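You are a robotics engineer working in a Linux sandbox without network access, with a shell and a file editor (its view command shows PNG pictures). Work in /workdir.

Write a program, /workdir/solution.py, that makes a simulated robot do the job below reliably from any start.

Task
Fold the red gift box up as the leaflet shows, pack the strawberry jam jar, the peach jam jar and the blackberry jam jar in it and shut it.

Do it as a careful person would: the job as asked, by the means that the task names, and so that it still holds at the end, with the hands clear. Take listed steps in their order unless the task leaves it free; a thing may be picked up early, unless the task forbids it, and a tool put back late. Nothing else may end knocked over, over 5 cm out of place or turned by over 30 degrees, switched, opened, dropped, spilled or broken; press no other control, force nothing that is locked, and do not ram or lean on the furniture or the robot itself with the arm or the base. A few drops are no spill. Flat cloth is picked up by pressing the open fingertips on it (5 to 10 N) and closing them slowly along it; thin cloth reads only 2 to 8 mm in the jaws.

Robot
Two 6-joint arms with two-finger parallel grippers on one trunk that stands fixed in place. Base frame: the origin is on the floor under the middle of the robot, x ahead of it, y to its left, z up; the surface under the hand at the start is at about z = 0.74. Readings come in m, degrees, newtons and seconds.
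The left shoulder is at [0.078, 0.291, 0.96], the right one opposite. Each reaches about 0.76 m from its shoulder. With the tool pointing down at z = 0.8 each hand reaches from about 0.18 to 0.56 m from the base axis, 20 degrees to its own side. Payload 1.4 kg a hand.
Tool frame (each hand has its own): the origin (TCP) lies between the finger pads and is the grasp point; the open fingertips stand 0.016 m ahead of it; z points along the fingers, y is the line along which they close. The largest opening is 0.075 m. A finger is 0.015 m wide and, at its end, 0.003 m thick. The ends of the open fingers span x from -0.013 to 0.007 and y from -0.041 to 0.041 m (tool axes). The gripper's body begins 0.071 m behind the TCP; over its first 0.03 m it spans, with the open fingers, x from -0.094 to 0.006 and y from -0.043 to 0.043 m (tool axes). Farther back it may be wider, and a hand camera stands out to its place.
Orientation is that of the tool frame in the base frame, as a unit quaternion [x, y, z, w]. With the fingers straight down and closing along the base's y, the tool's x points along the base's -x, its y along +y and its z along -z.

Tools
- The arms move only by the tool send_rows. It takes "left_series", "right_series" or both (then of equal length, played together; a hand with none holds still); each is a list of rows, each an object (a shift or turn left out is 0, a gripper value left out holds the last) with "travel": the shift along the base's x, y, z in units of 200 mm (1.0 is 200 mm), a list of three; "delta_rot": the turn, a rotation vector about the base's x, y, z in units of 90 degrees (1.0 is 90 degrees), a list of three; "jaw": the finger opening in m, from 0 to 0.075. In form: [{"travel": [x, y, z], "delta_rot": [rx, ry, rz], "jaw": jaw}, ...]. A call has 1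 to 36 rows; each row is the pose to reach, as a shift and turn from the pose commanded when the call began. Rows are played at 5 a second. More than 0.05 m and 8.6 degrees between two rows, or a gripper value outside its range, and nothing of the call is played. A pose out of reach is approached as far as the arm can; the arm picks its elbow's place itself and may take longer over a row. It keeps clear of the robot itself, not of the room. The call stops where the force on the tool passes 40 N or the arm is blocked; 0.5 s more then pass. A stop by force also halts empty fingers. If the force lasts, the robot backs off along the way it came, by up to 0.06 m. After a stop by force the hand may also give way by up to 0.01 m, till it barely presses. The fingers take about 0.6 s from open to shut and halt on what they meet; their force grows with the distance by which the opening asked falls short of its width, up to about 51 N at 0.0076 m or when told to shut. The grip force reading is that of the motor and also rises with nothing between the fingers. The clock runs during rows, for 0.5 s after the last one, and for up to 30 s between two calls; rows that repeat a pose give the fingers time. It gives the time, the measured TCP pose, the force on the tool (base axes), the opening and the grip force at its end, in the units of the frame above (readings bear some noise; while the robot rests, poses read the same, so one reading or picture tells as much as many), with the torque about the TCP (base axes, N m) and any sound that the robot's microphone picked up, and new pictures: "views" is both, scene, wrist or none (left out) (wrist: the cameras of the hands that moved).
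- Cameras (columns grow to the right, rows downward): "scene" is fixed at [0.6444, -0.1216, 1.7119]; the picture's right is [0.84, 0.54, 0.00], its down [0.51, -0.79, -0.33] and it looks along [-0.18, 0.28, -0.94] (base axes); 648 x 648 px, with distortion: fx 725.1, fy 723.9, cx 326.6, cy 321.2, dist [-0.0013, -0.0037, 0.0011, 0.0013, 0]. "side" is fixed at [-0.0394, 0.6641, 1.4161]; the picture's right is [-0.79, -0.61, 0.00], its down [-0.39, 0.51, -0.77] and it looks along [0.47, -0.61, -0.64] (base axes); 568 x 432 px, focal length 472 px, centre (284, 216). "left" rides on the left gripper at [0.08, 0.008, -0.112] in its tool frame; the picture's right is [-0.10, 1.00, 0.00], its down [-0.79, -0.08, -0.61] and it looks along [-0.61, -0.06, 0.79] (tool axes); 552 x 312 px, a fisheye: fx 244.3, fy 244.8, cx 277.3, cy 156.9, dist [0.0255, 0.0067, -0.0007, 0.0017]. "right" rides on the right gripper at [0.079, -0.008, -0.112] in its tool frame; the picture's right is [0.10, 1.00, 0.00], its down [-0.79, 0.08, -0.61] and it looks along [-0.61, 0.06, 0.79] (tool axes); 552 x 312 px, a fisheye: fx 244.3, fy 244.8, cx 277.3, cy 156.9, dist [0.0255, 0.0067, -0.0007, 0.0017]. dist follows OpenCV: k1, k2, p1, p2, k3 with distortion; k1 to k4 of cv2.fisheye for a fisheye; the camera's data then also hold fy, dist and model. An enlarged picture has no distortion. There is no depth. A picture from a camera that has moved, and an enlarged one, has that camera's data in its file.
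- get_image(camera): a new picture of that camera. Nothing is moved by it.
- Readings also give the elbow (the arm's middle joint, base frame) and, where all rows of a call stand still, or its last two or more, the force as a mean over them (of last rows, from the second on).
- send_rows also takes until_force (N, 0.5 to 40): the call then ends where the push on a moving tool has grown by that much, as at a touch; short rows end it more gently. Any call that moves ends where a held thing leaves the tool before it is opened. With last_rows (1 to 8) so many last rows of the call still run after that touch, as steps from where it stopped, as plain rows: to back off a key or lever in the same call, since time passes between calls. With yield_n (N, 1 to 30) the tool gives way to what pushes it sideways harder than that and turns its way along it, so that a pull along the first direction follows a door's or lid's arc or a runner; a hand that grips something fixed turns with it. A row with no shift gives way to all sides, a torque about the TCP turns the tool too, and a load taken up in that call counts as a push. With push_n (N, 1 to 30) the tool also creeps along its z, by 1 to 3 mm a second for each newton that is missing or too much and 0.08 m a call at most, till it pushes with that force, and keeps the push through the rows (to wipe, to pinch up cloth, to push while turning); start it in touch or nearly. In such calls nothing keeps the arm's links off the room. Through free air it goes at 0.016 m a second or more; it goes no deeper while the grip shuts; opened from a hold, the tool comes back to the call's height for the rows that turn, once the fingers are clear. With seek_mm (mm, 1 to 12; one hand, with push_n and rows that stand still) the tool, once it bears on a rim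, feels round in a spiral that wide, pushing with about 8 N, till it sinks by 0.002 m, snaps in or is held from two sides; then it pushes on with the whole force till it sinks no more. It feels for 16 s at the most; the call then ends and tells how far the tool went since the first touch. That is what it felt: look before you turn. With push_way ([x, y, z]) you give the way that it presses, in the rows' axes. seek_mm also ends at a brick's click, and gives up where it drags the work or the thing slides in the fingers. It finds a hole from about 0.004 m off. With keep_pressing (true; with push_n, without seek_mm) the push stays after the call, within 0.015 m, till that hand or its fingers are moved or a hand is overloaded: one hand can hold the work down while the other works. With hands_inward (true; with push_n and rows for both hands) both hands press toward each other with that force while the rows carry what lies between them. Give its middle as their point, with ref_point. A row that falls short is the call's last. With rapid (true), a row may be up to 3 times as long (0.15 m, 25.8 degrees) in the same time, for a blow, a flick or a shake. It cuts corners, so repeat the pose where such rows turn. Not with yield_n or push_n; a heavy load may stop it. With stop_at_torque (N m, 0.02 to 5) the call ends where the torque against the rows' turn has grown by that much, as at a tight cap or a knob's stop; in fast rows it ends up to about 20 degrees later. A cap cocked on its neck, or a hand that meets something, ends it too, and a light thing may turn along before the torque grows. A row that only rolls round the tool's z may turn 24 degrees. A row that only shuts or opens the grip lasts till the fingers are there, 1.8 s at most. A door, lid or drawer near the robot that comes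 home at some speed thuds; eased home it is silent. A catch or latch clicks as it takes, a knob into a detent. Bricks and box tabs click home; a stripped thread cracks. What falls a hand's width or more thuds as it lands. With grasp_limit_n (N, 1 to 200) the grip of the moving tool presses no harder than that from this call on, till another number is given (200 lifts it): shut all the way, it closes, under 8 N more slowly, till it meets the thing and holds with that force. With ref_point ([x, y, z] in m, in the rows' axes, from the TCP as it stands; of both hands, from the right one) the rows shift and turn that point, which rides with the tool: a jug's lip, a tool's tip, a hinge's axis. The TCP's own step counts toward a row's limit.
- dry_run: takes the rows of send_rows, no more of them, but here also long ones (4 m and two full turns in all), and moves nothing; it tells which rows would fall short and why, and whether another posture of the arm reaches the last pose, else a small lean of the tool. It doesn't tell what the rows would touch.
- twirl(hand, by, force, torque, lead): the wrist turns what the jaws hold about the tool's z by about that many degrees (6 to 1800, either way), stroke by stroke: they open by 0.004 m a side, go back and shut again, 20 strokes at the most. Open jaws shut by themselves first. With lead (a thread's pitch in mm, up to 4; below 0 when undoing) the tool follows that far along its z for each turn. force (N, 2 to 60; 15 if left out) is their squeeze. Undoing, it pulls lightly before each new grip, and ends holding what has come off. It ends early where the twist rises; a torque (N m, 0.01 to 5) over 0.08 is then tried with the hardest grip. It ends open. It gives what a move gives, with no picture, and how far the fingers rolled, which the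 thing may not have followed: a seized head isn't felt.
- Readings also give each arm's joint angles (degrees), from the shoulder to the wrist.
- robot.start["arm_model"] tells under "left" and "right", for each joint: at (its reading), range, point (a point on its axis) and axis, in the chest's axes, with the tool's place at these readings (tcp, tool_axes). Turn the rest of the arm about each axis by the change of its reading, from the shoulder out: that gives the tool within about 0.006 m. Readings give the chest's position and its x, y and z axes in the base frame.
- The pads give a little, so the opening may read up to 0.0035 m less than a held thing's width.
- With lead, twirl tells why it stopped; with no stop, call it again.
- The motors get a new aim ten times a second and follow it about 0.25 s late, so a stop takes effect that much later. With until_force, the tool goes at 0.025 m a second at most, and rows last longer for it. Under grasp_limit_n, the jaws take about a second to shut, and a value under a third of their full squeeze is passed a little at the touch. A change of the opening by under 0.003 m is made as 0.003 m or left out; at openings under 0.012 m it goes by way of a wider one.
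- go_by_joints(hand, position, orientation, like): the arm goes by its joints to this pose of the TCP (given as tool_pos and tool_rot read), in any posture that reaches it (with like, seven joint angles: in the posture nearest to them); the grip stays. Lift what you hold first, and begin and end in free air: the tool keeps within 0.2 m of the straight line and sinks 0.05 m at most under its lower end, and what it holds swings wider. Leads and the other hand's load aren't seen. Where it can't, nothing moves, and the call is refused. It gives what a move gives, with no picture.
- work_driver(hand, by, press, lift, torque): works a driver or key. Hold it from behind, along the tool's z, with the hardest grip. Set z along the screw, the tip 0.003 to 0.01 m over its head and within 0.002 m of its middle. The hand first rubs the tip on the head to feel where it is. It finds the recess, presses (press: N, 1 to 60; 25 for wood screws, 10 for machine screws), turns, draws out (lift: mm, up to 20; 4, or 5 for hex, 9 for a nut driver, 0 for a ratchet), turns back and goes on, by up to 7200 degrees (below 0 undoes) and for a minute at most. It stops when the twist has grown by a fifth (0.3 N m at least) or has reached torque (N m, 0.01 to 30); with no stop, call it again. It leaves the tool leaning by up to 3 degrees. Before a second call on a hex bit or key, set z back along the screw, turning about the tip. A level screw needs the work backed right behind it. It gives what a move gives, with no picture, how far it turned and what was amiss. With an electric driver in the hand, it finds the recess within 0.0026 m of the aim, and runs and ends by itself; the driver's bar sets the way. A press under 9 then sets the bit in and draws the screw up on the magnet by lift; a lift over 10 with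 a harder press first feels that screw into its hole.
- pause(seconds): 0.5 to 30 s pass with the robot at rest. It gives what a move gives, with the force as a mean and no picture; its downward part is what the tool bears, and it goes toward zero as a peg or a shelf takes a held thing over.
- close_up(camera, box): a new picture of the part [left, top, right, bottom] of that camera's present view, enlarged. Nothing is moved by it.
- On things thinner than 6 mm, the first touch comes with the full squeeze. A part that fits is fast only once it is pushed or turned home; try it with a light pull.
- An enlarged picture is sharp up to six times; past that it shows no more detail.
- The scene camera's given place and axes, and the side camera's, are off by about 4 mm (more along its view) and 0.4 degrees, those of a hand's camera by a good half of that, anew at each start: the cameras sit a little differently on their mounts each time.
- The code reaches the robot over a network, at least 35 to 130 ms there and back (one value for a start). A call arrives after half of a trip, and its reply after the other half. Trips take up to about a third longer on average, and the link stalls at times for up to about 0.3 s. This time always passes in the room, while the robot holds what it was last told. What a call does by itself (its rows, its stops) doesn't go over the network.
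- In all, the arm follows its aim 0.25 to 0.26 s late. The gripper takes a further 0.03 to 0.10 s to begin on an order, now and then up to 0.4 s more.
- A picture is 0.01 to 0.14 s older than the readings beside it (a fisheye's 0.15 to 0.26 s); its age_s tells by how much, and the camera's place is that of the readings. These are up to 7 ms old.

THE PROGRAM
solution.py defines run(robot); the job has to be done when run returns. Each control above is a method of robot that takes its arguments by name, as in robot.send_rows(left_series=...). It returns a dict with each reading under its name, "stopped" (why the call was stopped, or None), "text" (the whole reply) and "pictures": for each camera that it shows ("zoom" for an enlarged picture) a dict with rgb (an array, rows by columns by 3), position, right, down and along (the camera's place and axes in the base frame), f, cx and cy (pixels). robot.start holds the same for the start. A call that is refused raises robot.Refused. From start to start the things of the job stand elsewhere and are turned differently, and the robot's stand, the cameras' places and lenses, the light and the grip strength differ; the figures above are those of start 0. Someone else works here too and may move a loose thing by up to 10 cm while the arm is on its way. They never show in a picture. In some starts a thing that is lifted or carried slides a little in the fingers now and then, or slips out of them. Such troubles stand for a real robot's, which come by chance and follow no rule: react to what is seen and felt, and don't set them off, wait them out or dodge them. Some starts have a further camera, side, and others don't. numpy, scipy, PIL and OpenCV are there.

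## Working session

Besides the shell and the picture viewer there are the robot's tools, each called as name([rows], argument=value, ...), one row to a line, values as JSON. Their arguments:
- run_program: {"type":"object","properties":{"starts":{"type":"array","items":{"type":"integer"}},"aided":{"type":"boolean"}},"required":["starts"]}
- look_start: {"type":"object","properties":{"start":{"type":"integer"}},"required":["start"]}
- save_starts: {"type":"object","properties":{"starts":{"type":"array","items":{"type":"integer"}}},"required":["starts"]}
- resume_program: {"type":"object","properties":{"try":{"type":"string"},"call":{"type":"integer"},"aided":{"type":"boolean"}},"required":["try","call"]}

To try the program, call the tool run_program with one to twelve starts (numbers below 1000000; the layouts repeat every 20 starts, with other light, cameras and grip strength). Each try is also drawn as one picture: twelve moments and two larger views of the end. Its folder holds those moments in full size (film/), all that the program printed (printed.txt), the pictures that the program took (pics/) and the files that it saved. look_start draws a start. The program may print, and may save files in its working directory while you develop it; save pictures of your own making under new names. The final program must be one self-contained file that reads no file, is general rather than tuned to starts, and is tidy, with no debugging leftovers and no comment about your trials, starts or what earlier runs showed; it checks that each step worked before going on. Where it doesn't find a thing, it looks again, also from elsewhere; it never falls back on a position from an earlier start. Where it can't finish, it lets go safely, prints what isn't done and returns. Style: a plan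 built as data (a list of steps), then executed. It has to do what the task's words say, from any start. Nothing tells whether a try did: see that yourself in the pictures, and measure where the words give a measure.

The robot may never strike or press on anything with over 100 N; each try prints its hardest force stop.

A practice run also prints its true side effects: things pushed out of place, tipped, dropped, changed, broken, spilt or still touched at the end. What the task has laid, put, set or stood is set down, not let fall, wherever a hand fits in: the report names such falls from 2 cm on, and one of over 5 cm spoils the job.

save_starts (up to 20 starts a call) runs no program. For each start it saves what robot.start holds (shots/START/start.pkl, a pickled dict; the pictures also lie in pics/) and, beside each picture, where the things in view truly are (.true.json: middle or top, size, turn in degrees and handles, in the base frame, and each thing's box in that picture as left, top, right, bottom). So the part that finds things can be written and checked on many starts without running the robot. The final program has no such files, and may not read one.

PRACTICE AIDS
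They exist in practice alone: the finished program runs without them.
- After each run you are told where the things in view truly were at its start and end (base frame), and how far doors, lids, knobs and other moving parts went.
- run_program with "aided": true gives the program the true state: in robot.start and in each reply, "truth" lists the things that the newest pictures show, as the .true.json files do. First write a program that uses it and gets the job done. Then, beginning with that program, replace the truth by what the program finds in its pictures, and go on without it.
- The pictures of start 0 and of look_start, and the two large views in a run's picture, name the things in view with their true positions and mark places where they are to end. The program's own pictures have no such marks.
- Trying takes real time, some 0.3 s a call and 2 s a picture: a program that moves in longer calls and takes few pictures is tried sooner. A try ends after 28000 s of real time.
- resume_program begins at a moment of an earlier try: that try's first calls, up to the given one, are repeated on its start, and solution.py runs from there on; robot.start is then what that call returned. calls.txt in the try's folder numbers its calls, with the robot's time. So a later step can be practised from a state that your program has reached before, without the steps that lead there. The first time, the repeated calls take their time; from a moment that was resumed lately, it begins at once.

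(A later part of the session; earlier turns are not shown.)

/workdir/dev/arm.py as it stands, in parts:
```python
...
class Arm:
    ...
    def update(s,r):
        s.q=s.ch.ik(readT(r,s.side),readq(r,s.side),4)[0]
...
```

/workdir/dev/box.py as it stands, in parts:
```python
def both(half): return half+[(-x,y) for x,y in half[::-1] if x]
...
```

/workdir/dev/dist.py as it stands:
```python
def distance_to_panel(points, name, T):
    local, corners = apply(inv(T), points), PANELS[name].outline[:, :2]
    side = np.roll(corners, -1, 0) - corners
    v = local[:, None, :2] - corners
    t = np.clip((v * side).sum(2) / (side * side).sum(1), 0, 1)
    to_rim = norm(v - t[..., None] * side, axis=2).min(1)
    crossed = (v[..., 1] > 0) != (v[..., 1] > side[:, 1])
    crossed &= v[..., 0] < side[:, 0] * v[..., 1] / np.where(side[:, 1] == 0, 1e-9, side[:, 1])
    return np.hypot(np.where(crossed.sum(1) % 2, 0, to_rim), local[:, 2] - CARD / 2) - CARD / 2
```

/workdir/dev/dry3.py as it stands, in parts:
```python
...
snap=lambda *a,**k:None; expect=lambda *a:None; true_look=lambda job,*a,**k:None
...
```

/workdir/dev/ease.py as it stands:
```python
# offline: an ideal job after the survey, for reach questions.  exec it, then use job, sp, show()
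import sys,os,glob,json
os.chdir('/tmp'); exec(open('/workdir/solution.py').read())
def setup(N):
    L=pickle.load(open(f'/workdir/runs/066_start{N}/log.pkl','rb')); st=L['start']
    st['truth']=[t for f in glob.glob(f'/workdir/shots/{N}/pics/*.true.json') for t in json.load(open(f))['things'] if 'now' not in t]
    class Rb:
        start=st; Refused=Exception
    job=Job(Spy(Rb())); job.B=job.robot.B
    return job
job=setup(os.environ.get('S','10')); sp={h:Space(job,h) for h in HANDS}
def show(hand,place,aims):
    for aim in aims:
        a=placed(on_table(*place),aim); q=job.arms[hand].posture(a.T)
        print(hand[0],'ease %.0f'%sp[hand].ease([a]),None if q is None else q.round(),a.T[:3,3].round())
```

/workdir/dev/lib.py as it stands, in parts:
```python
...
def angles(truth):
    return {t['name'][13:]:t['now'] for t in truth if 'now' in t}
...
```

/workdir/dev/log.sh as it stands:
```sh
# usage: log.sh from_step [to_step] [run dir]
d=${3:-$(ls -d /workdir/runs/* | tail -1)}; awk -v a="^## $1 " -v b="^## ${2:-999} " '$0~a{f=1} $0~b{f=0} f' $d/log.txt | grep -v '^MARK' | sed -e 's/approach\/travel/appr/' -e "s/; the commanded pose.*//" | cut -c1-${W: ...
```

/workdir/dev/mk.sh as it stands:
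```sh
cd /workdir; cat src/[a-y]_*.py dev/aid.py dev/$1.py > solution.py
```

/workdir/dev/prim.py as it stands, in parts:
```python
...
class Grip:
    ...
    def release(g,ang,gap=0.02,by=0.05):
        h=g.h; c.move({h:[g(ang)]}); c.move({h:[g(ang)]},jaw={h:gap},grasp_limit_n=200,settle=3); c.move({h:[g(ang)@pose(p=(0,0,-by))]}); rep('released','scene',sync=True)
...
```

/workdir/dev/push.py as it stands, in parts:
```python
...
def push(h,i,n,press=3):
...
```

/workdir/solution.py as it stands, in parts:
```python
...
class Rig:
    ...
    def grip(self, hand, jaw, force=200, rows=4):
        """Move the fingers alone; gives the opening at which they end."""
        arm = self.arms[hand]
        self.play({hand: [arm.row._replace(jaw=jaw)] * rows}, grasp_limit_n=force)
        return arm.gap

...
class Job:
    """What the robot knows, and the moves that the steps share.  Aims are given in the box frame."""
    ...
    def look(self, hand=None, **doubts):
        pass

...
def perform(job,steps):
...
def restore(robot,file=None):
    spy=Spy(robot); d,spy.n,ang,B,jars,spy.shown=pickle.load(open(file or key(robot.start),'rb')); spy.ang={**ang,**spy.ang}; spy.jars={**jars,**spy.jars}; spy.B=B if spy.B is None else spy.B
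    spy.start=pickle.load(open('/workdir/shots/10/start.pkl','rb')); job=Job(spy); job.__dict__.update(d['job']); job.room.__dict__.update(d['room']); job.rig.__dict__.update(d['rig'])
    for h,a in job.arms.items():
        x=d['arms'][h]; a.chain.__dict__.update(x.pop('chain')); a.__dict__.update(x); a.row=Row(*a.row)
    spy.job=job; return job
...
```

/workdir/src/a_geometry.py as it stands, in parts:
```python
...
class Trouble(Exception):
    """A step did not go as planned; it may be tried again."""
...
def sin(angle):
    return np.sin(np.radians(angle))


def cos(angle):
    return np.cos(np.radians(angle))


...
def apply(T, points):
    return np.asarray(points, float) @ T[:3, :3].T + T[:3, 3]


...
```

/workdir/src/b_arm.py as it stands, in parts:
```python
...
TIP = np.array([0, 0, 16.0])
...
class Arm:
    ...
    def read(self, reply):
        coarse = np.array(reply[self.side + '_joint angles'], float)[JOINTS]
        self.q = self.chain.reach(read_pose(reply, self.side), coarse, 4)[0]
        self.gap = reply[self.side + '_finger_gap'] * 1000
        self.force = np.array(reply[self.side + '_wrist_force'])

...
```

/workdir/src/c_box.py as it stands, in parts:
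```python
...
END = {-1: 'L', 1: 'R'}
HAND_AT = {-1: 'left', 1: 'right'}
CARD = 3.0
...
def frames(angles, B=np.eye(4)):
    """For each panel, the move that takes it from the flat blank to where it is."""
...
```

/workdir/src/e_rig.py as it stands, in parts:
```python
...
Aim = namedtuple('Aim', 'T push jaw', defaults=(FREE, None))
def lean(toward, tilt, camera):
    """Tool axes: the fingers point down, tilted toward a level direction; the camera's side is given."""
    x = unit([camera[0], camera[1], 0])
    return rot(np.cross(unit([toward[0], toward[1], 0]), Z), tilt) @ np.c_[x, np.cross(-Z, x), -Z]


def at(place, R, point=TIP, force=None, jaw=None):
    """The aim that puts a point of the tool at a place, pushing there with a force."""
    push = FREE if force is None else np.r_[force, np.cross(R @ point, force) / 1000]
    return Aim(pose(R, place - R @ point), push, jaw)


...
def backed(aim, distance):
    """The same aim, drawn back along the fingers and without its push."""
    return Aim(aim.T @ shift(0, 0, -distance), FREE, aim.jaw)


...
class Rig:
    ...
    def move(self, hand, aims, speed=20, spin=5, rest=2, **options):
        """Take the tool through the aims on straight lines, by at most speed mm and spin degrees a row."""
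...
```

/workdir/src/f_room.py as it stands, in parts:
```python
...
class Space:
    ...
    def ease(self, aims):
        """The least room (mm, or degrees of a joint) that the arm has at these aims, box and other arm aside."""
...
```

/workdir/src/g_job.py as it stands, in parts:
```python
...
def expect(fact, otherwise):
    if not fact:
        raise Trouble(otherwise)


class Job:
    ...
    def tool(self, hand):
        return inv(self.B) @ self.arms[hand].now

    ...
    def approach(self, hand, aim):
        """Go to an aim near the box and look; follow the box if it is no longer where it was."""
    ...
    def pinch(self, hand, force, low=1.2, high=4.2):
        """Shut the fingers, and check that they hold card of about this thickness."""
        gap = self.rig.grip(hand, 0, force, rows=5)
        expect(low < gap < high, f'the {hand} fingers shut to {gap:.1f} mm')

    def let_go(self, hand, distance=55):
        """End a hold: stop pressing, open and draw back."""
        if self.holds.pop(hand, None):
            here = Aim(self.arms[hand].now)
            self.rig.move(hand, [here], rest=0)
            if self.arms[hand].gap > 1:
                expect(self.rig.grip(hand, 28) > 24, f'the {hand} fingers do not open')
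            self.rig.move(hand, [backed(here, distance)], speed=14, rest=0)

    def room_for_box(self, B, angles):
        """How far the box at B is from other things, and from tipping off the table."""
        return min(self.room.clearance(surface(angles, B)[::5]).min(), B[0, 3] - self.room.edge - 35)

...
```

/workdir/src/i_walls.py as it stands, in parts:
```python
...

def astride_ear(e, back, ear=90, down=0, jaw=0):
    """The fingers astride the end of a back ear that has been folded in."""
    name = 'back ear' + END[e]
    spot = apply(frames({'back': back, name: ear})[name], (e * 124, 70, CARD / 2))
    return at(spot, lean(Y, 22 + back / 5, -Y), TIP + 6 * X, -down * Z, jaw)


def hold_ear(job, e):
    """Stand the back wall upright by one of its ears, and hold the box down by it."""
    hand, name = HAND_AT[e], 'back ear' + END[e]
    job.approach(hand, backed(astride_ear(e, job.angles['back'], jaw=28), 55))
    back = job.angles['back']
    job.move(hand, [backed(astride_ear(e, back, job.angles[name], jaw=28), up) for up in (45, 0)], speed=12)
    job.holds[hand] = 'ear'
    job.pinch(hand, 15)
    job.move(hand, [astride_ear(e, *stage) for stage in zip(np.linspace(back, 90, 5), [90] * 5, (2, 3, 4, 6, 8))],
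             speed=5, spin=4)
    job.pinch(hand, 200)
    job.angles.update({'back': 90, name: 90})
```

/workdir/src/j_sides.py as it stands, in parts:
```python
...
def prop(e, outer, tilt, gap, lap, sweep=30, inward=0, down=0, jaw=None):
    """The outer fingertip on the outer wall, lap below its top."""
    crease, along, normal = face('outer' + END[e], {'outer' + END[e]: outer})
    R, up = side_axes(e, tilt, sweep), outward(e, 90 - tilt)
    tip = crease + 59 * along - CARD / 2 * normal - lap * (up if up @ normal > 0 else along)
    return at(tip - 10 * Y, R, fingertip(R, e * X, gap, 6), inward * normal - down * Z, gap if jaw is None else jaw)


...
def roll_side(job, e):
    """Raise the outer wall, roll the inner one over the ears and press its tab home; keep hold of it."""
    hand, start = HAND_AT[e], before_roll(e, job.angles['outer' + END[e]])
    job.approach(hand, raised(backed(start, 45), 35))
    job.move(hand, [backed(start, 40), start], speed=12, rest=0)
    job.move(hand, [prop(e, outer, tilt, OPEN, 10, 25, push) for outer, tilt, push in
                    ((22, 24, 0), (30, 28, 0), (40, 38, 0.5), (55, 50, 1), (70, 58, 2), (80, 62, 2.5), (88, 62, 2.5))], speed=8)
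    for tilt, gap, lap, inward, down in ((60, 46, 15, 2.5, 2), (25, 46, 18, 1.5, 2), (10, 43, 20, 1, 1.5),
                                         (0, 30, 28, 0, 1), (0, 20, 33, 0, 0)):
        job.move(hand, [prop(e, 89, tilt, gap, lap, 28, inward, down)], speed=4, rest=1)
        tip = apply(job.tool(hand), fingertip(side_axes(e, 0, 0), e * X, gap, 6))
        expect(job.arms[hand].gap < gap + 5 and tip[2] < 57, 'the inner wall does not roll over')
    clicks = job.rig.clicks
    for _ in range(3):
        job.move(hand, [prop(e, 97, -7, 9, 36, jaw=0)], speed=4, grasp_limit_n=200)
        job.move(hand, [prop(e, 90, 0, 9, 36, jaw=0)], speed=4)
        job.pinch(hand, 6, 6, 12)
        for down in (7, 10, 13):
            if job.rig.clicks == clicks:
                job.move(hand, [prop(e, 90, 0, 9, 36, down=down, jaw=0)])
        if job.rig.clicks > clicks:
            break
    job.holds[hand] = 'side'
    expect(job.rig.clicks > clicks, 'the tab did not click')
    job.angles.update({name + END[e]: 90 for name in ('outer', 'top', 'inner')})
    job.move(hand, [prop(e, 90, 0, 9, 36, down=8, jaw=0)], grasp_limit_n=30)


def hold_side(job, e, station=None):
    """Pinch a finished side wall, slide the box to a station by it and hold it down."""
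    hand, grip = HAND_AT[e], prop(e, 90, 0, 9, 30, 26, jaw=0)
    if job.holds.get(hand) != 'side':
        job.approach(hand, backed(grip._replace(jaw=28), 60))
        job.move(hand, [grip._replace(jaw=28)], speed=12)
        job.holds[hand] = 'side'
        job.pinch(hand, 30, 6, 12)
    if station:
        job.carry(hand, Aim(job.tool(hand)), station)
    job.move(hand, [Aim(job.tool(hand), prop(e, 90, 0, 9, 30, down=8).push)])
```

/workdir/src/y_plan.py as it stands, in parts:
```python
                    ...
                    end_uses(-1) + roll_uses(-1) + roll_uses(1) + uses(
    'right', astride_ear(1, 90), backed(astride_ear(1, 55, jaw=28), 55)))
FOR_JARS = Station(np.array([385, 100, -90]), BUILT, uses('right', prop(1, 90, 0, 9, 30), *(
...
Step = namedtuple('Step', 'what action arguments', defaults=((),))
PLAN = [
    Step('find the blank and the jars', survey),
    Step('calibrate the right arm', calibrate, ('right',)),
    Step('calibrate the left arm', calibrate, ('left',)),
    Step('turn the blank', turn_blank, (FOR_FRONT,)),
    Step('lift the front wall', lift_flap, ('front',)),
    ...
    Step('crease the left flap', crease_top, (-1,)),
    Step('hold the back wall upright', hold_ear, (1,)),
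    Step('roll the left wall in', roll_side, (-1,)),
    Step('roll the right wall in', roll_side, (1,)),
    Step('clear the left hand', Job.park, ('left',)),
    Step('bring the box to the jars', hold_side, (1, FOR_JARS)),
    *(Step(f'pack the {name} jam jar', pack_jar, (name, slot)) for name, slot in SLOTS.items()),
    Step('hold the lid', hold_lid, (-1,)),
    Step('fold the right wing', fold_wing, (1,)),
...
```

```bash
cd /workdir; W=190 sh dev/log.sh 18
```

```text
## 18 hold the back wall upright [397. 218. -82.]
342 658s approach/let_go r(50,-47,36) e(2,2,0) g2.6 S50
343 659s approach/let_go r(50,-47,36) e(2,2,0) g27.7 front=77
344 661s approach/let_go r(78,-48,82) e(-0,1,-0) g27.7
345 665s appr r(89,6,93) e(2,-0,1) g27.7
348 667s hold_ear r(88,36,45) e(-1,1,1) g27.7
349 670s hold_ear/pinch r(87,38,47) e(-3,3,2) g2.3 S16 backearR=89 box -2,1,-1,1,0
350 673s hold_ear r(86,28,44) e(-5,13,15) g2.3 S17 r(4,2,-1) front=76 back=67 backearR=87 box -4,6,-4,1,0
351 675s hold_ear/pinch r(86,28,44) e(-5,13,15) g2.0 r(4,2,-1) box -4,6,-4,1,0
## 19 roll the left wall in [397. 217. -82.]
353 678s appr l(-122,-40,98) e(0,1,0) g74.9 box -4,7,-5,1,0
356 681s appr l(-131,-21,98) e(-1,3,0) g74.9 backearR=86
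359 683s roll_side l(-116,-5,27) e(-0,-0,2) g74.9 frontearL=92
360 687s roll_side l(-81,5,85) e(3,-1,1) g74.9 backearR=90 outerL=85 box 4,-5,4,5,3
361 689s roll_side l(-87,20,67) e(5,-4,0) g46.2 backearR=97 outerL=81 innerL=25 topL=46 box 10,-14,9,6,4
362 691s roll_side l(-73,16,55) e(8,-3,1) g46.5 backearR=95 frontearL=91 outerL=90 backearL=90 innerL=38 topL=63 box 9,-12,8,5,3
363 693s roll_side l(-72,14,49) e(6,2,2) g42.6 backearR=92 innerL=46 topL=70 box 7,-8,6,3,1
364 695s roll_side l(-79,13,42) e(4,8,7) g29.7 backearR=89 frontearL=92 innerL=63 topL=76 box 6,-5,3,0,0
365 696s roll_side l(-84,15,37) e(4,10,7) g18.2 frontearL=94 innerL=87 box 5,-5,3,0,0
366 698s roll_side l(-87,15,37) e(2,11,10) g9.2 S50 r(2,-3,2) frontearL=90 innerL=111 topL=69 box 5,-4,3,1,0
367 699s roll_side l(-88,15,36) e(4,12,9) g8.3 S50 r(2,-1,2) innerL=117 topL=62 box 5,-4,2,0,0
368 701s roll_side/pinch l(-88,15,37) e(4,12,9) g9.2 S9 r(3,-1,1) box 5,-4,2,0,0
369 703s roll_side l(-89,16,37) e(4,13,10) g9.2 S9 r(3,-1,0) backearR=88 box 5,-4,2,0,0
370 704s roll_side l(-89,17,37) e(3,14,10) g9.2 S10 r(3,-1,0) innerL=115 topL=65 box 5,-4,2,0,0
371 706s roll_side l(-89,16,33) e(3,13,6) g9.6 S7 r(3,-1,0) box 5,-4,2,0,0
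372 708s roll_side l(-88,15,33) e(2,12,6) g9.2 S51 r(2,-3,2) innerL=111 topL=69 box 5,-4,2,1,0
373 710s roll_side l(-88,15,32) e(4,11,4) g8.3 S50 r(3,-1,2) innerL=116 topL=63 box 5,-5,2,1,0
374 711s roll_side/pinch l(-89,14,32) e(4,11,5) g9.2 S8 r(2,-1,1) box 5,-5,2,1,0
375 713s roll_side l(-89,14,32) e(4,10,4) g9.2 S10 box 5,-5,2,0,0
376 714s roll_side l(-89,15,32) e(3,11,5) g9.2 S10 r(3,-1,1) box 5,-5,2,0,0
377 716s roll_side l(-89,14,32) e(3,11,5) g9.2 S10 r(2,-1,1) box 5,-5,2,0,0
378 718s roll_side l(-88,14,33) e(1,10,6) g9.2 S50 r(2,-3,3) innerL=114 topL=66 box 5,-5,2,2,1
379 720s roll_side l(-88,15,32) e(3,11,5) g8.3 S50 innerL=119 topL=61 box 4,-5,2,1,0
380 721s roll_side/pinch l(-88,15,32) e(3,11,5) g8.9 S8 box 4,-5,2,1,0
381 723s roll_side l(-88,15,32) e(3,10,4) g9.2 S9 box 4,-6,2,0,0
382 724s roll_side l(-88,16,33) e(3,11,5) g9.2 S9 box 4,-6,2,0,0
383 726s roll_side l(-88,15,32) e(3,11,5) g9.2 S8 innerL=117 topL=63 box 4,-6,2,0,0
TROUBLE the tab did not click roll_side/expect
```

View /workdir/runs/074_start10/film.png

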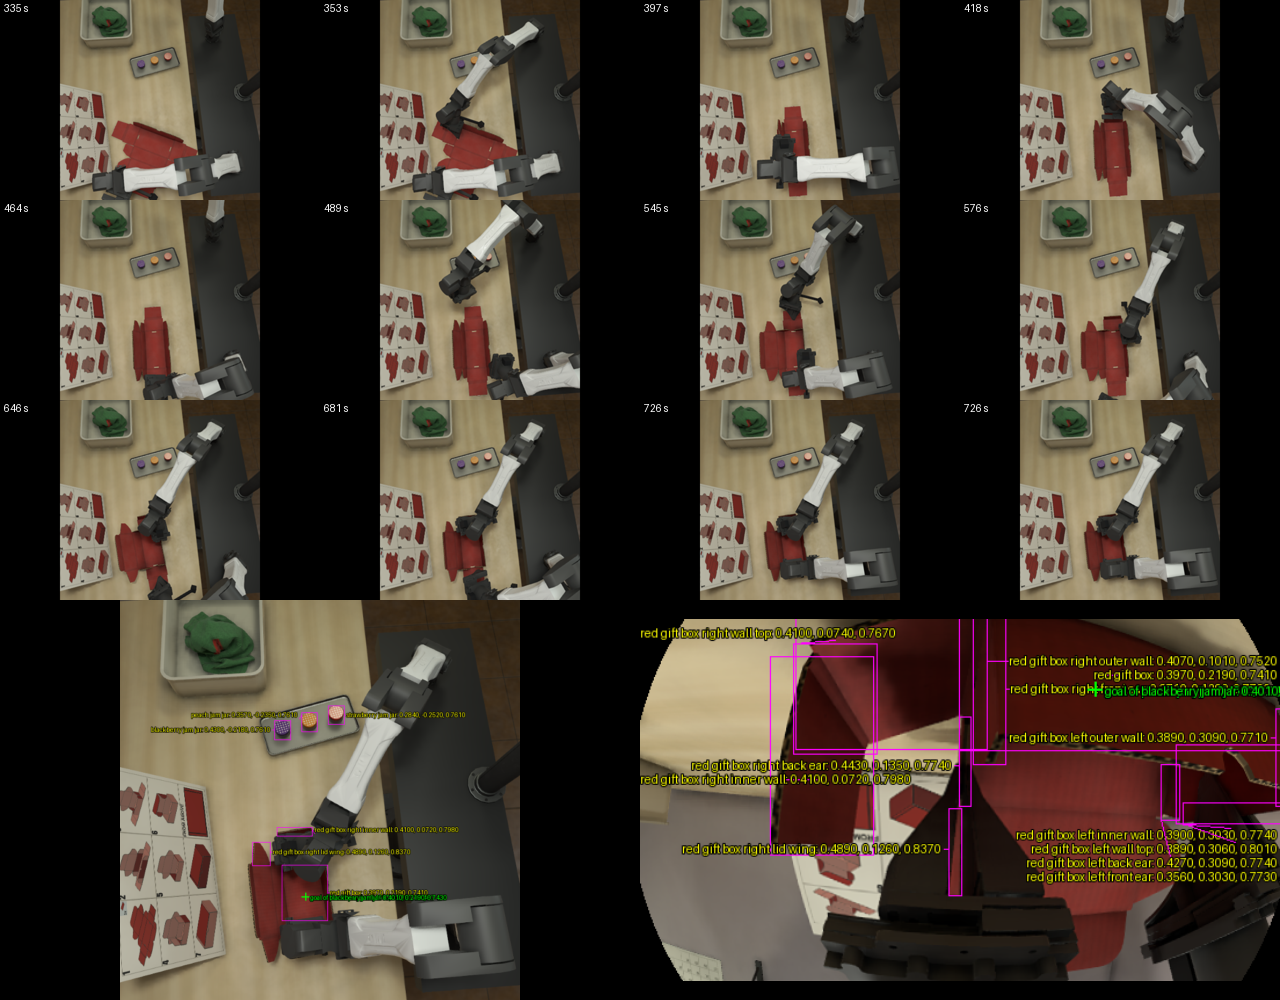

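```bash
cd /workdir; W=170 sh dev/log.sh 18 21 runs/073_start10 | head -24; W=170 sh dev/log.sh 7 8 | tail -12; W=170 sh dev/log.sh 10 12 | grep -E "back=|front=" ; W=170 sh dev/log.sh 12 18 | grep -E "back=|front="
```

```text
## 18 stand the back wall upright [386. 218. -82.]
343 662s appr l(-58,171,122) e(-6,3,-3) g0.0 back=54
346 666s straighten_back l(-54,47,127) e(-4,5,2) g0.0 front=92 back=92 lid=4 box -0,-0,-0,2,1
347 667s straighten_back l(-53,127,124) e(-3,2,-1) g0.0 front=90 back=73 lid=3
## 19 roll the left wall in [387. 217. -82.]
349 674s appr l(-124,-24,101) e(0,-0,-0) g74.9
352 676s roll_side l(-109,-9,26) e(-1,-4,-2) g74.9 outerL=20
353 680s roll_side l(-83,-5,82) e(-3,-1,-2) g74.9 outerL=83
354 682s roll_side l(-83,-8,64) e(1,-3,-3) g45.5 outerL=90 backearL=90
355 684s roll_side l(-73,-8,52) e(1,-3,-2) g45.5 innerL=25 topL=70
356 686s roll_side l(-71,-8,46) e(1,-3,-1) g42.6 innerL=32 topL=81
357 687s roll_side l(-78,-5,38) e(1,-1,2) g28.7 innerL=55 topL=88
358 688s roll_side l(-83,-4,34) e(0,1,4) g18.5 innerL=75
359 690s roll_side l(-84,-4,34) e(1,2,7) g16.5 S50 r(0,-3,2) frontearL=97 backearL=91 innerL=86 topL=80
360 691s roll_side l(-88,-4,34) e(1,4,6) g8.3 S49 frontearL=90 backearL=90 innerL=115 topL=65
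361 693s roll_side/pinch l(-88,-4,34) e(1,4,6) g8.9 S8 innerL=113 topL=67
362 695s roll_side l(-88,-3,34) e(1,4,6) g9.2 S9 innerL=110 topL=71
   !! {'heard': 'click'}
363 696s roll_side l(-89,-3,30) e(0,4,3) g9.6 S5 innerL=99 topL=82
364 698s roll_side l(-89,-4,30) e(0,4,3) g8.9 S28 outerL=90
## 20 roll the right wall in [387. 217. -82.]
366 700s approach/let_go r(51,-45,35) e(2,2,0) g2.6 S50
367 702s approach/let_go r(51,-46,36) e(1,2,1) g27.7
368 703s approach/let_go r(79,-42,83) e(-1,4,3) g27.7
207 362s raise_back/take l(19,223,21) e(1,4,-1) g12.5
208 364s take/pinch l(20,219,24) e(1,1,2) g2.3 S31 lid=1 tuck=39
209 372s raise_back l(21,-5,174) e(2,5,2) g2.3 S31 back=101 lid=6 tuck=9
210 374s raise_back/let_go r(83,8,5) e(2,-1,-1) g0.0
211 376s raise_back/let_go r(80,-57,90) e(2,0,-2) g0.0 box -0,-2,1,1,0
212 382s park/travel r(145,-737,226) e(1,-2,1) g0.0 box -0,-2,1,0,0
213 386s raise_back l(20,-110,90) e(2,1,2) g2.3 S31 back=139 backearR=-5 lid=16 tuck=3 box 0,0,0,2,1
214 390s raise_back l(21,66,180) e(0,1,2) g2.3 S30 back=78 backearR=-1 backearL=-1 lid=4 tuck=21 box -1,1,1,2,1
215 397s raise_back/carry l(20,60,180) e(2,3,1) g2.3 S31 back=80 box 1,8,0,1,0
216 398s raise_back/let_go l(19,61,179) e(1,-0,1) g2.3 S31 box 1,8,0,1,0
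217 399s raise_back/let_go l(20,60,179) e(1,-0,1) g28.4 back=76 box 1,8,0,1,0
218 401s raise_back/let_go l(-17,55,221) e(-0,3,2) g28.4 back=73 box 0,7,0,0,0
266 494s clamp_front/pinch l(-52,-58,33) e(-1,3,1) g2.6 S50 back=71 box 0,3,0,1,1
267 496s clamp_front l(-52,-46,34) e(-0,1,0) g2.6 S50 front=90
273 509s fold_ear r(57,61,31) e(0,4,4) g0.0 back=47 backearR=167
276 515s appr r(148,-82,64) e(1,-1,-2) g0.0 back=55
302 564s clamp_front/let_go l(-52,-47,34) e(-0,-1,-0) g27.4 front=77
303 566s clamp_front/let_go l(-76,-44,81) e(2,4,-1) g27.4 front=76 box -2,1,-1,0,0
305 573s appr r(79,-47,91) e(-1,0,-0) g29.7 back=57 lid=2 box -2,1,-1,0,0
310 582s clamp_front/carry r(50,-55,36) e(1,3,2) g2.6 S50 back=58 box 3,4,0,1,1
311 584s clamp_front r(49,-48,36) e(-2,4,2) g2.6 S50 front=88 box 1,6,-1,0,0
317 599s fold_ear l(-57,60,28) e(0,2,1) g0.0 back=46 backearL=167
320 608s appr l(-145,-80,65) e(2,-0,-0) g0.0 back=55
324 616s fold_ear l(-62,-39,28) e(-4,9,-1) g0.0 front=89 frontearL=172 box 2,2,-0,0,0
```

```bash
cd /workdir
python3 - <<'E'
p='src/i_walls.py'; s=open(p).read()
a=s.index("def astride_ear(")
s=s[:a]+'''def astride_ear(e, back, ear=90, down=0, jaw=0):
    """The fingers astride a back ear that has been folded in."""
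    name = 'back ear' + END[e]
    spot = apply(frames({'back': back, name: ear})[name], (e * 112, 73, CARD / 2))
    return at(spot, lean(Y, back - 38, -Y), TIP + 6 * X, -down * Z, jaw)


def hold_ear(job, e):
    """Stand the back wall upright by one of its ears, and keep it so."""
    hand, name = HAND_AT[e], 'back ear' + END[e]
    job.approach(hand, backed(astride_ear(e, 68, jaw=28), 60))
    back = job.angles['back']
    job.move(hand, [backed(astride_ear(e, back, job.angles[name], jaw=28), up) for up in (45, 0)], speed=12)
    job.holds[hand] = 'ear'
    job.pinch(hand, 200)
    job.move(hand, [astride_ear(e, angle, down=np.interp(angle, [60, 90], [2, 7])) for angle in np.linspace(back, 93, 7)],
             speed=5, spin=3)
    job.angles.update({'back': 90, name: 90})


'''
open(p,'w').write(s)
p='src/j_sides.py'; s=open(p).read()
a=s.index("    clicks = job.rig.clicks"); b=s.index("def hold_side")
s=s[:a]+'''    job.holds[hand] = 'side'
    squeeze_side(job, e)
    job.angles.update({name + END[e]: 90 for name in ('outer', 'top', 'inner')})
    job.move(hand, [prop(e, 90, 0, 9, 36, down=3, jaw=0)])


def squeeze_side(job, e):
    """Squeeze the inner wall flat against the ears, then hold it lightly."""
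    hand = HAND_AT[e]
    job.move(hand, [prop(e, 97, -7, 9, 36, jaw=0)], speed=4, grasp_limit_n=200)
    job.move(hand, [prop(e, 90, 0, 9, 36, jaw=0)], speed=4)
    job.pinch(hand, 6, 6, 12)


def lock_side(job, e):
    """Draw the inner wall down until its tab clicks into the slot; keep hold of it."""
    hand, clicks = HAND_AT[e], job.rig.clicks
    for _ in range(3):
        for down in (7, 10, 13):
            job.move(hand, [prop(e, 90, 0, 9, 36, down=down, jaw=0)])
            if job.rig.clicks > clicks:
                job.move(hand, [prop(e, 90, 0, 9, 36, down=8, jaw=0)], grasp_limit_n=30)
                return
        squeeze_side(job, e)
    raise Trouble('the tab did not click')


'''+s[b:]
s=s.replace('''"""Raise the outer wall, roll the inner one over the ears and press its tab home; keep hold of it."""''','''"""Raise the outer wall and roll the inner one over the ears; keep hold of both."""''')
open(p,'w').write(s)
p='src/y_plan.py'; s=open(p).read()
s=s.replace("""    Step('hold the back wall upright', hold_ear, (1,)),
    Step('roll the left wall in', roll_side, (-1,)),
    Step('roll the right wall in', roll_side, (1,)),
""","""    Step('roll the left wall in', roll_side, (-1,)),
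    Step('hold the back wall upright', hold_ear, (1,)),
    Step('lock the left wall', lock_side, (-1,)),
    Step('roll the right wall in', roll_side, (1,)),
    Step('lock the right wall', lock_side, (1,)),
""")
s=s.replace("astride_ear(1, 90), backed(astride_ear(1, 55, jaw=28), 55)","astride_ear(1, 93), backed(astride_ear(1, 55, jaw=28), 45)")
open(p,'w').write(s)
E
sh dev/mk.sh x2; cat > /tmp/t1.py <<'E'
exec(open('/workdir/dev/ease.py').read())
for pl in ((390,220,-81),(397,218,-82)):
  show('right',pl,[astride_ear(1,93),astride_ear(1,73),astride_ear(1,55),backed(astride_ear(1,55,jaw=28),45),backed(astride_ear(1,68,jaw=28),60)])
E
python3 /tmp/t1.py;  S=10 python3 dev/dry3.py; grep -B1 "^## 18" runs/074_start10/log.txt
```

```text
r ease 49 [ 60.  53.  86.  -2. 129.  36.] [415. 135. 781.]
r ease 24 [ 54.  62.  56.  35. 113.  40.] [430. 138. 790.]
r ease -99 None [446. 140. 794.]
r ease -99 None [433. 138. 837.]
r ease 19 [ 55.  57.  51.  49. 111.  42.] [405. 134. 844.]
r ease 49 [ 59.  54.  86.  -1. 129.  36.] [420. 133. 781.]
r ease 23 [ 53.  62.  55.  36. 114.  40.] [435. 135. 790.]
r ease -99 None [451. 137. 794.]
r ease -99 None [438. 136. 837.]
r ease 17 [ 54.  58.  49.  50. 111.  42.] [410. 132. 844.]
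18roll_side/squeeze_side l {'arms': -4}; 25pack_jar r {'room': 1}; 26pack_jar r {'room': 1}; 27pack_jar r {'room': 1}; 27pack_jar/pinch r {'room': 1}; 
3[349.135.-94.] 4[372.218.-5.] 6[385.160.-19.] 8[375.225.-90.] 15[380.175.-86.] 23[380.175.-86.] pushes 0
sim 666 s, cpu 28 s
MARK  341 656.1
## 18 hold the back wall upright [397. 218. -82.]
```

```bash
cd /workdir; python3 - <<'E'
p='src/i_walls.py'; s=open(p).read()
a=s.index("def astride_ear(")
s=s[:a]+'''def astride_ear(e, back, roll=0, ear=90, jaw=0):
    """The fingers astride a back ear that has been folded in, rolled on with its wall from the angle back."""
    name = 'back ear' + END[e]
    spot = apply(frames({'back': back + roll, name: ear})[name], (e * 112, 73, CARD / 2))
    return at(spot, lean(Y, 31 + roll, -Y), TIP + 6 * X, -roll / 3.5 * Z, jaw)


def hold_ear(job, e):
    """Stand the back wall upright by one of its ears, in two strokes, and keep it so."""
    hand, name = HAND_AT[e], 'back ear' + END[e]
    job.approach(hand, backed(astride_ear(e, 60, jaw=28), 60))
    job.move(hand, [backed(astride_ear(e, job.angles['back'], 0, job.angles[name], 28), 45)], rest=0)
    job.holds[hand] = 'ear'
    for back in (job.angles['back'], 75):
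        job.rig.grip(hand, 28, rows=2)
        job.move(hand, [astride_ear(e, back, 0, job.angles[name], 28)], speed=12)
        job.pinch(hand, 200)
        job.move(hand, [astride_ear(e, back, roll) for roll in np.linspace(0, min(22, 96 - back), 5)], speed=5, spin=3)
    job.angles.update({'back': 90, name: 90})


'''
open(p,'w').write(s)
p='src/y_plan.py'; s=open(p).read()
s=s.replace("astride_ear(1, 93), backed(astride_ear(1, 55, jaw=28), 45)","astride_ear(1, 55), astride_ear(1, 75, 21)")
open(p,'w').write(s)
E
sh dev/mk.sh x2; S=10 python3 dev/dry3.py;  S=17 python3 dev/dry3.py
cat > dev/x4.py <<'F'
def run(robot):
    Job.look=true_look; Job.find_jars=true_jars; job=restore(robot)
    if perform(job,range(18,34)):
        job.look(); snap(job,'wings'); perform(job,range(34,36)); job.look(); snap(job,'end')
F
sh dev/mk.sh x4; python3 -c "
exec(open('solution.py').read())
for k,s in enumerate(PLAN): print(k,s.what,end='; ')"
```

```text
18roll_side/squeeze_side l {'arms': -4}; 25pack_jar r {'room': 1}; 26pack_jar r {'room': 1}; 27pack_jar r {'room': 1}; 27pack_jar/pinch r {'room': 1}; 
3[349.135.-94.] 4[372.218.-5.] 6[385.160.-19.] 8[375.225.-90.] 15[390.220.-81.] 23[390.220.-81.] pushes 0
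sim 674 s, cpu 23 s
18roll_side/squeeze_side l {'arms': -4}; 25pack_jar r {'trunk': -12, 'room': 1}; 25pack_jar/pinch r {'trunk': -12}; 26pack_jar r {'trunk': 1}; 26pack_jar/pinch r {'trunk': 1}; 
3[286.102.-108.] 4[348.221.-6.] 6[375.100.-19.] 8[375.225.-90.] 15[390.220.-81.] 23[390.220.-81.] pushes 0
sim 674 s, cpu 23 s
0 find the blank and the jars; 1 calibrate the right arm; 2 calibrate the left arm; 3 turn the blank; 4 lift the front wall; 5 fold the front wall up; 6 lift the tuck flap; 7 fold the back wall up; 8 lift the right flap; 9 lift the left flap; 10 hold the box on the left; 11 fold the right back ear in; 12 fold the right front ear in; 13 crease the right flap; 14 hold the box on the right; 15 fold the left back ear in; 16 fold the left front ear in; 17 crease the left flap; 18 roll the left wall in; 19 hold the back wall upright; 20 lock the left wall; 21 roll the right wall in; 22 lock the right wall; 23 clear the left hand; 24 bring the box to the jars; 25 pack the strawberry jam jar; 26 pack the peach jam jar; 27 pack the blackberry jam jar; 28 hold the lid; 29 fold the right wing; 30 fold the left wing; 31 let go of the left wing; 32 let go of the right wing; 33 clear the right hand; 34 shut the lid; 35 clear the left hand; 
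```

resume_program(try="074_start10", call=341, aided=true)

```text
start 10: the program ran to its end; ended at 737 s after 51 calls; force stops 0; side effects: gift right back ear is still touched; gift left side is still touched; gift left inner is still touched; gift lid is still touched; picture: runs/075_start10/film.png
truly, at the start (base frame, m): red gift box middle [0.349, 0.135, 0.741], turned -94.0 degrees; strawberry jam jar middle [0.284, -0.252, 0.761], turned -77.0 degrees; red gift box inside top [0.353, 0.135, 0.743], turned -94.0 degrees; peach jam jar middle [0.357, -0.235, 0.761], turned -77.0 degrees; blackberry jam jar middle [0.43, -0.218, 0.761], turned -77.0 degrees; tasting jar tray middle [0.357, -0.235, 0.746], turned -77.0 degrees; red gift box front wall middle [0.274, 0.14, 0.741], turned to 0.0 degrees (shut 90.0, open 0.0); red gift box right front ear middle [0.268, 0.033, 0.741], turned to -0.0 degrees (shut 90.0, open 0.0); red gift box right outer wall middle [0.341, 0.015, 0.741], turned to -0.0 degrees (shut 90.0, open 0.0); red gift box right inner wall middle [0.336, -0.049, 0.741], turned to -0.0 degrees (shut 90.0, open 0.0); red gift box back wall middle [0.425, 0.13, 0.741], turned to -0.0 degrees (shut 90.0, open 0.0); red gift box right wall top middle [0.338, -0.017, 0.741], turned to -0.0 degrees (shut 90.0, open 0.0); red gift box right back ear middle [0.415, 0.022, 0.741], turned to 0.0 degrees (shut 90.0, open 0.0); red gift box left front ear middle [0.283, 0.247, 0.741], turned to -0.0 degrees (shut 90.0, open 0.0); red gift box left outer wall middle [0.358, 0.255, 0.741], turned to -0.0 degrees (shut 90.0, open 0.0); red gift box left back ear middle [0.43, 0.237, 0.741], turned to 0.0 degrees (shut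 90.0, open 0.0)
truly, at the end (base frame, m): red gift box middle [0.397, 0.212, 0.741], turned -84.0 degrees; strawberry jam jar middle [0.284, -0.252, 0.761], turned -77.0 degrees; red gift box inside top [0.401, 0.212, 0.743], turned -84.0 degrees; peach jam jar middle [0.357, -0.235, 0.761], turned -77.0 degrees; blackberry jam jar middle [0.43, -0.218, 0.761], turned -77.0 degrees; red gift box left inner wall middle [0.388, 0.296, 0.775], turned to 119.1 degrees (shut 90.0, open 0.0); red gift box left outer wall middle [0.388, 0.302, 0.771], turned to 90.4 degrees (shut 90.0, open 0.0); red gift box right back ear middle [0.431, 0.127, 0.768], turned to 88.7 degrees (shut 90.0, open 0.0); red gift box left wall top middle [0.388, 0.299, 0.801], turned to 60.5 degrees (shut 90.0, open 0.0); red gift box left front ear middle [0.356, 0.296, 0.772], turned to 89.9 degrees (shut 90.0, open 0.0); red gift box left back ear middle [0.414, 0.301, 0.768], turned to 89.9 degrees (shut 90.0, open 0.0); red gift box right outer wall middle [0.408, 0.094, 0.75], turned to 17.9 degrees (shut 90.0, open 0.0); red gift box right front ear middle [0.374, 0.12, 0.772], turned to 86.2 degrees (shut 90.0, open 0.0); red gift box right wall top middle [0.411, 0.065, 0.763], turned to 48.6 degrees (shut 90.0, open 0.0); red gift box right inner wall middle [0.411, 0.061, 0.794], turned to 17.6 degrees (shut 90.0, open 0.0); red gift box right lid wing middle [0.451, 0.116, 0.844], turned to 0.5 degrees (shut 90.0, open 0.0)
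truly, parts that move: red gift box front wall turns from 90 (shut) to 0 (open) degrees: 0 at the start, 0 to 90.5 on the way, 90 at the end; red gift box right front ear turns from 90 (shut) to 0 (open) degrees: -0 at the start, -1.2 to 172 on the way, 86.2 at the end; red gift box right outer wall turns from 90 (shut) to 0 (open) degrees: -0 at the start, -0.2 to 64.6 on the way, 17.9 at the end; red gift box right inner wall turns from 90 (shut) to 0 (open) degrees: -0 at the start, -0 to 56 on the way, 17.6 at the end; red gift box back wall turns from 90 (shut) to 0 (open) degrees: -0 at the start, -0 to 138.7 on the way, 55.1 at the end; red gift box right wall top turns from 90 (shut) to 0 (open) degrees: -0 at the start, -1.7 to 94.7 on the way, 48.6 at the end; red gift box right back ear turns from 90 (shut) to 0 (open) degrees: 0 at the start, -4.9 to 167.1 on the way, 88.7 at the end; red gift box left front ear turns from 90 (shut) to 0 (open) degrees: -0 at the start, -1.1 to 172 on the way, 89.9 at the end
TROUBLE 20 lock the left wall the tab did not click lock_side
```

```bash
cd /workdir; W=170 sh dev/log.sh 18 25
```

```text
## 18 roll the left wall in [397. 218. -82.]
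342 659s appr l(-129,-22,101) e(2,2,0) g74.9
345 661s roll_side l(-115,-6,27) e(-0,-1,-0) g74.9
346 665s roll_side l(-82,-4,82) e(-2,-0,-3) g74.9 outerL=85
347 667s roll_side l(-82,-7,62) e(1,-2,-5) g46.5 outerL=90 backearL=90
348 669s roll_side l(-73,-7,53) e(1,-3,-1) g46.5 innerL=34 topL=61
349 670s roll_side l(-71,-8,47) e(1,-3,0) g43.6 innerL=40 topL=71
350 672s roll_side l(-78,-5,38) e(0,-0,2) g28.4 innerL=63 topL=81
351 673s roll_side l(-83,-4,35) e(0,1,4) g19.1 innerL=79 topL=82
352 675s roll_side/squeeze_side l(-88,-4,35) e(-2,3,8) g10.2 S50 frontearL=90 innerL=109 topL=71
353 677s roll_side/squeeze_side l(-87,-4,34) e(1,3,7) g8.3 S40 innerL=118 topL=62
354 678s squeeze_side/pinch l(-88,-3,34) e(1,4,7) g8.9 S8 topL=63 box 2,1,-1,0,0
355 680s roll_side l(-89,-3,35) e(1,4,7) g8.9 S8 box 2,1,-1,0,0
## 19 hold the back wall upright [397. 217. -82.]
357 682s approach/let_go r(50,-45,36) e(3,3,1) g2.6 S50 innerL=116 box 2,1,-1,0,0
358 684s approach/let_go r(43,-41,46) e(-4,8,11) g27.7 box 2,1,-1,1,0
359 686s approach/let_go r(79,-47,83) e(0,1,1) g27.7
360 690s appr r(89,15,93) e(3,0,1) g27.7
363 691s hold_ear r(89,18,78) e(2,-4,-0) g27.7
364 692s hold_ear r(88,22,78) e(1,0,-0) g27.7
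365 694s hold_ear r(87,46,40) e(-1,0,-0) g27.7
366 696s hold_ear/pinch r(87,47,40) e(-1,1,0) g2.0 backearR=90
367 698s hold_ear r(86,31,38) e(-1,-1,0) g2.0
368 700s hold_ear r(102,17,19) e(15,-16,-18) g28.1 r(-3,-3,1) frontearR=86 outerR=21 backearR=84 topL=64
369 702s hold_ear r(88,34,35) e(0,-1,-1) g28.1 outerR=18
370 704s hold_ear/pinch r(87,33,35) e(-1,-2,-1) g2.3 S50 backearR=90
371 706s hold_ear r(86,25,31) e(0,0,1) g2.0 backearR=88
## 20 lock the left wall [398. 216. -83.]
373 709s lock_side l(-89,-2,35) e(1,3,7) g8.9 S8 innerL=115 box 2,-1,-1,0,0
374 710s lock_side l(-89,-1,33) e(1,4,6) g9.2 S8 topL=65 box 2,-1,-1,0,0
375 712s lock_side l(-89,-1,31) e(1,4,3) g9.2 S9 innerL=114 box 2,-1,-1,0,0
376 714s lock_side/squeeze_side l(-88,-2,33) e(-0,4,6) g9.2 S50 innerL=112 topL=68 box 3,-0,-1,2,1
377 715s lock_side/squeeze_side l(-88,-3,29) e(2,2,2) g8.3 S50 innerL=118 topL=62 box 2,-1,-1,1,0
378 717s squeeze_side/pinch l(-88,-3,29) e(2,2,2) g8.9 S8 box 2,-1,-1,1,0
379 719s lock_side l(-88,-2,30) e(1,2,2) g8.9 S8 box 2,-2,-1,0,0
380 720s lock_side l(-88,-1,30) e(1,3,3) g8.9 S8 box 2,-2,-1,0,0
381 722s lock_side l(-89,-1,30) e(1,3,2) g8.9 S9 box 2,-2,-1,0,0
382 724s lock_side/squeeze_side l(-88,-3,32) e(-0,2,5) g9.2 S50 innerL=113 topL=67 box 3,-1,-1,2,1
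383 725s lock_side/squeeze_side l(-88,-3,28) e(3,2,1) g8.3 S50 innerL=119 topL=61 box 3,-1,-1,1,0
384 727s squeeze_side/pinch l(-88,-3,28) e(3,2,1) g8.9 S8 box 3,-1,-1,1,0
385 728s lock_side l(-88,-1,29) e(2,3,2) g8.9 S8 box 3,-2,-1,0,0
386 730s lock_side l(-88,-0,30) e(2,3,2) g8.9 S9 box 3,-2,-1,0,0
387 731s lock_side l(-89,-0,30) e(2,4,2) g8.9 S9 topL=62 box 3,-2,-1,0,0
388 734s lock_side/squeeze_side l(-88,-2,32) e(1,2,5) g9.2 S50 backearR=89 innerL=114 topL=66 box 4,-2,-1,2,1
389 735s lock_side/squeeze_side l(-88,-3,28) e(3,2,1) g8.3 S50 innerL=119 topL=60 box 4,-1,-1,1,0
390 737s squeeze_side/pinch l(-88,-3,28) e(3,2,1) g8.9 S8 box 4,-1,-1,0,0
TROUBLE the tab did not click lock_side
```

```bash
cd /workdir
python3 - <<'E'
p='src/i_walls.py'; s=open(p).read()
s=s.replace("""    for back in (job.angles['back'], 75):
        job.rig.grip(hand, 28, rows=2)
        job.move(hand, [astride_ear(e, back, 0, job.angles[name], 28)], speed=12)
""","""    for back in (job.angles['back'], 75):
        job.release(hand)
        job.move(hand, [astride_ear(e, back, 0, job.angles[name], 28)], speed=12)
""")
open(p,'w').write(s)
p='src/g_job.py'; s=open(p).read()
a=s.index("    def let_go("); b=s.index("    def room_for_box")
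s=s[:a]+'''    def release(self, hand):
        """Stop pressing, then open the fingers a little."""
        arm = self.arms[hand]
        if arm.row.push.any():
            self.rig.move(hand, [Aim(arm.now)], rest=0)
        if 1 < arm.gap < 24:
            expect(self.rig.grip(hand, 28) > 24, f'the {hand} fingers do not open')

    def let_go(self, hand, distance=55):
        """End a hold and draw back."""
        if self.holds.pop(hand, None):
            self.release(hand)
            self.rig.move(hand, [backed(Aim(self.arms[hand].aim), distance)], speed=14, rest=0)

'''+s[b:]
open(p,'w').write(s)
E
cat > dev/x4.py <<'F'
def fine(job,what):
    s=job.robot; a=s.ang; o,t,i=a['outerL'],a['topL'],a['innerL']; arm=job.arms['left']
    x=90.7+58.5*cos(o)+6.5*cos(o+t)+57*cos(o+t+i); z=1.5+58.5*sin(o)+6.5*sin(o+t)+58.3*sin(o+t+i)
    print(what,'o%.1f t%.1f i%.1f tab x%.2f z%.2f g%.1f S%.1f tip'%(o,t,i,x,z,arm.gap,s.last['left_grasp_force']),apply(job.tool('left'),TIP).round(),s.last.get('heard') or '')
def run(robot):
    Job.look=true_look; Job.find_jars=true_jars; job=restore(robot); e=-1; hand='left'
    perform(job,range(18,20)); job.look(); fine(job,'start')
    job.move(hand,[prop(e,90,0,9,36,down=7,jaw=0)]); fine(job,'D7')
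    for lim in (5,4,3,2,1):
        job.rig.grip(hand,0,lim); fine(job,'lim%d'%lim)
        if job.rig.clicks>0+c0(job): break
def c0(job,c=[]):
    return 0
F
sh dev/mk.sh x4
```

```text
(no output)
```

resume_program(try="074_start10", call=341, aided=true)

```text
start 10: the program crashed; ended at 708 s after 32 calls; force stops 0; side effects: gift right back ear is still touched; gift left side is still touched; gift left inner is still touched; picture: runs/076_start10/film.png
truly, at the start (base frame, m): red gift box middle [0.349, 0.135, 0.741], turned -94.0 degrees; strawberry jam jar middle [0.284, -0.252, 0.761], turned -77.0 degrees; red gift box inside top [0.353, 0.135, 0.743], turned -94.0 degrees; peach jam jar middle [0.357, -0.235, 0.761], turned -77.0 degrees; blackberry jam jar middle [0.43, -0.218, 0.761], turned -77.0 degrees; tasting jar tray middle [0.357, -0.235, 0.746], turned -77.0 degrees; red gift box front wall middle [0.274, 0.14, 0.741], turned to 0.0 degrees (shut 90.0, open 0.0); red gift box right front ear middle [0.268, 0.033, 0.741], turned to -0.0 degrees (shut 90.0, open 0.0); red gift box right outer wall middle [0.341, 0.015, 0.741], turned to -0.0 degrees (shut 90.0, open 0.0); red gift box right inner wall middle [0.336, -0.049, 0.741], turned to -0.0 degrees (shut 90.0, open 0.0); red gift box back wall middle [0.425, 0.13, 0.741], turned to -0.0 degrees (shut 90.0, open 0.0); red gift box right wall top middle [0.338, -0.017, 0.741], turned to -0.0 degrees (shut 90.0, open 0.0); red gift box right back ear middle [0.415, 0.022, 0.741], turned to 0.0 degrees (shut 90.0, open 0.0); red gift box left front ear middle [0.283, 0.247, 0.741], turned to -0.0 degrees (shut 90.0, open 0.0); red gift box left outer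 wall middle [0.358, 0.255, 0.741], turned to -0.0 degrees (shut 90.0, open 0.0); red gift box left back ear middle [0.43, 0.237, 0.741], turned to 0.0 degrees (shut 90.0, open 0.0)
truly, at the end (base frame, m): red gift box middle [0.398, 0.215, 0.742], turned -84.0 degrees; strawberry jam jar middle [0.284, -0.252, 0.761], turned -77.0 degrees; red gift box inside top [0.402, 0.215, 0.743], turned -84.0 degrees; peach jam jar middle [0.357, -0.235, 0.761], turned -77.0 degrees; blackberry jam jar middle [0.43, -0.218, 0.761], turned -77.0 degrees; red gift box left wall top middle [0.388, 0.301, 0.801], turned to 64.8 degrees (shut 90.0, open 0.0); red gift box right back ear middle [0.433, 0.13, 0.768], turned to 88.3 degrees (shut 90.0, open 0.0); red gift box left inner wall middle [0.388, 0.298, 0.774], turned to 115.0 degrees (shut 90.0, open 0.0); red gift box left outer wall middle [0.388, 0.305, 0.771], turned to 90.2 degrees (shut 90.0, open 0.0); red gift box left front ear middle [0.356, 0.298, 0.772], turned to 89.7 degrees (shut 90.0, open 0.0); red gift box left back ear middle [0.413, 0.304, 0.768], turned to 89.6 degrees (shut 90.0, open 0.0); red gift box right outer wall middle [0.411, 0.097, 0.753], turned to 22.1 degrees (shut 90.0, open 0.0); red gift box right front ear middle [0.376, 0.125, 0.772], turned to 91.4 degrees (shut 90.0, open 0.0); red gift box right wall top middle [0.414, 0.07, 0.767], turned to 48.7 degrees (shut 90.0, open 0.0); red gift box right inner wall middle [0.414, 0.068, 0.798], turned to 17.6 degrees (shut 90.0, open 0.0); red gift box right lid wing middle [0.452, 0.12, 0.844], turned to 0.5 degrees (shut 90.0, open 0.0)
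truly, parts that move: red gift box front wall turns from 90 (shut) to 0 (open) degrees: 0 at the start, 0 to 90.2 on the way, 90 at the end; red gift box right front ear turns from 90 (shut) to 0 (open) degrees: -0 at the start, -0 to 91.5 on the way, 91.4 at the end; red gift box right outer wall turns from 90 (shut) to 0 (open) degrees: -0 at the start, -0 to 22.2 on the way, 22.1 at the end; red gift box right inner wall turns from 90 (shut) to 0 (open) degrees: -0 at the start, -0 to 17.6 on the way, 17.6 at the end; red gift box back wall turns from 90 (shut) to 0 (open) degrees: -0 at the start, -0 to 55.1 on the way, 55.1 at the end; red gift box right wall top turns from 90 (shut) to 0 (open) degrees: -0 at the start, -0 to 48.8 on the way, 48.7 at the end; red gift box right back ear turns from 90 (shut) to 0 (open) degrees: 0 at the start, 0 to 90 on the way, 88.3 at the end; red gift box left front ear turns from 90 (shut) to 0 (open) degrees: -0 at the start, -0 to 93.4 on the way, 89.7 at the end
Traceback (most recent call last):
  File "solution.py", line 1782, in run
    perform(job,range(18,20)); job.look(); fine(job,'start')
                                           ~~~~^^^^^^^^^^^^^
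  File "solution.py", line 1779, in fine
    print(what,'o%.1f t%.1f i%.1f tab x%.2f z%.2f g%.1f S%.1f tip'%(o,t,i,x,z,arm.gap,s.last['left_grasp_force']),apply(job.tool('left'),TIP).round(),s.last.get('heard') or '')
                                                                                      ~~~~~~^^^^^^^^^^^^^^^^^^^^
KeyError: 'left_grasp_force'
```

```bash
cd /workdir; sed -i "s/s.last\['left_grasp_force'\]/s.last.get('left_grasp_force',0)/" dev/x4.py; sed -i 's/^    Job.look=true_look; Job.find_jars=true_jars; job=restore(robot); e=-1/    global SAVE; SAVE=False\n&/' dev/x4.py; sh dev/mk.sh x4; python3 -m pyflakes solution.py 2>/dev/null | head -5
```

```text
(no output)
```

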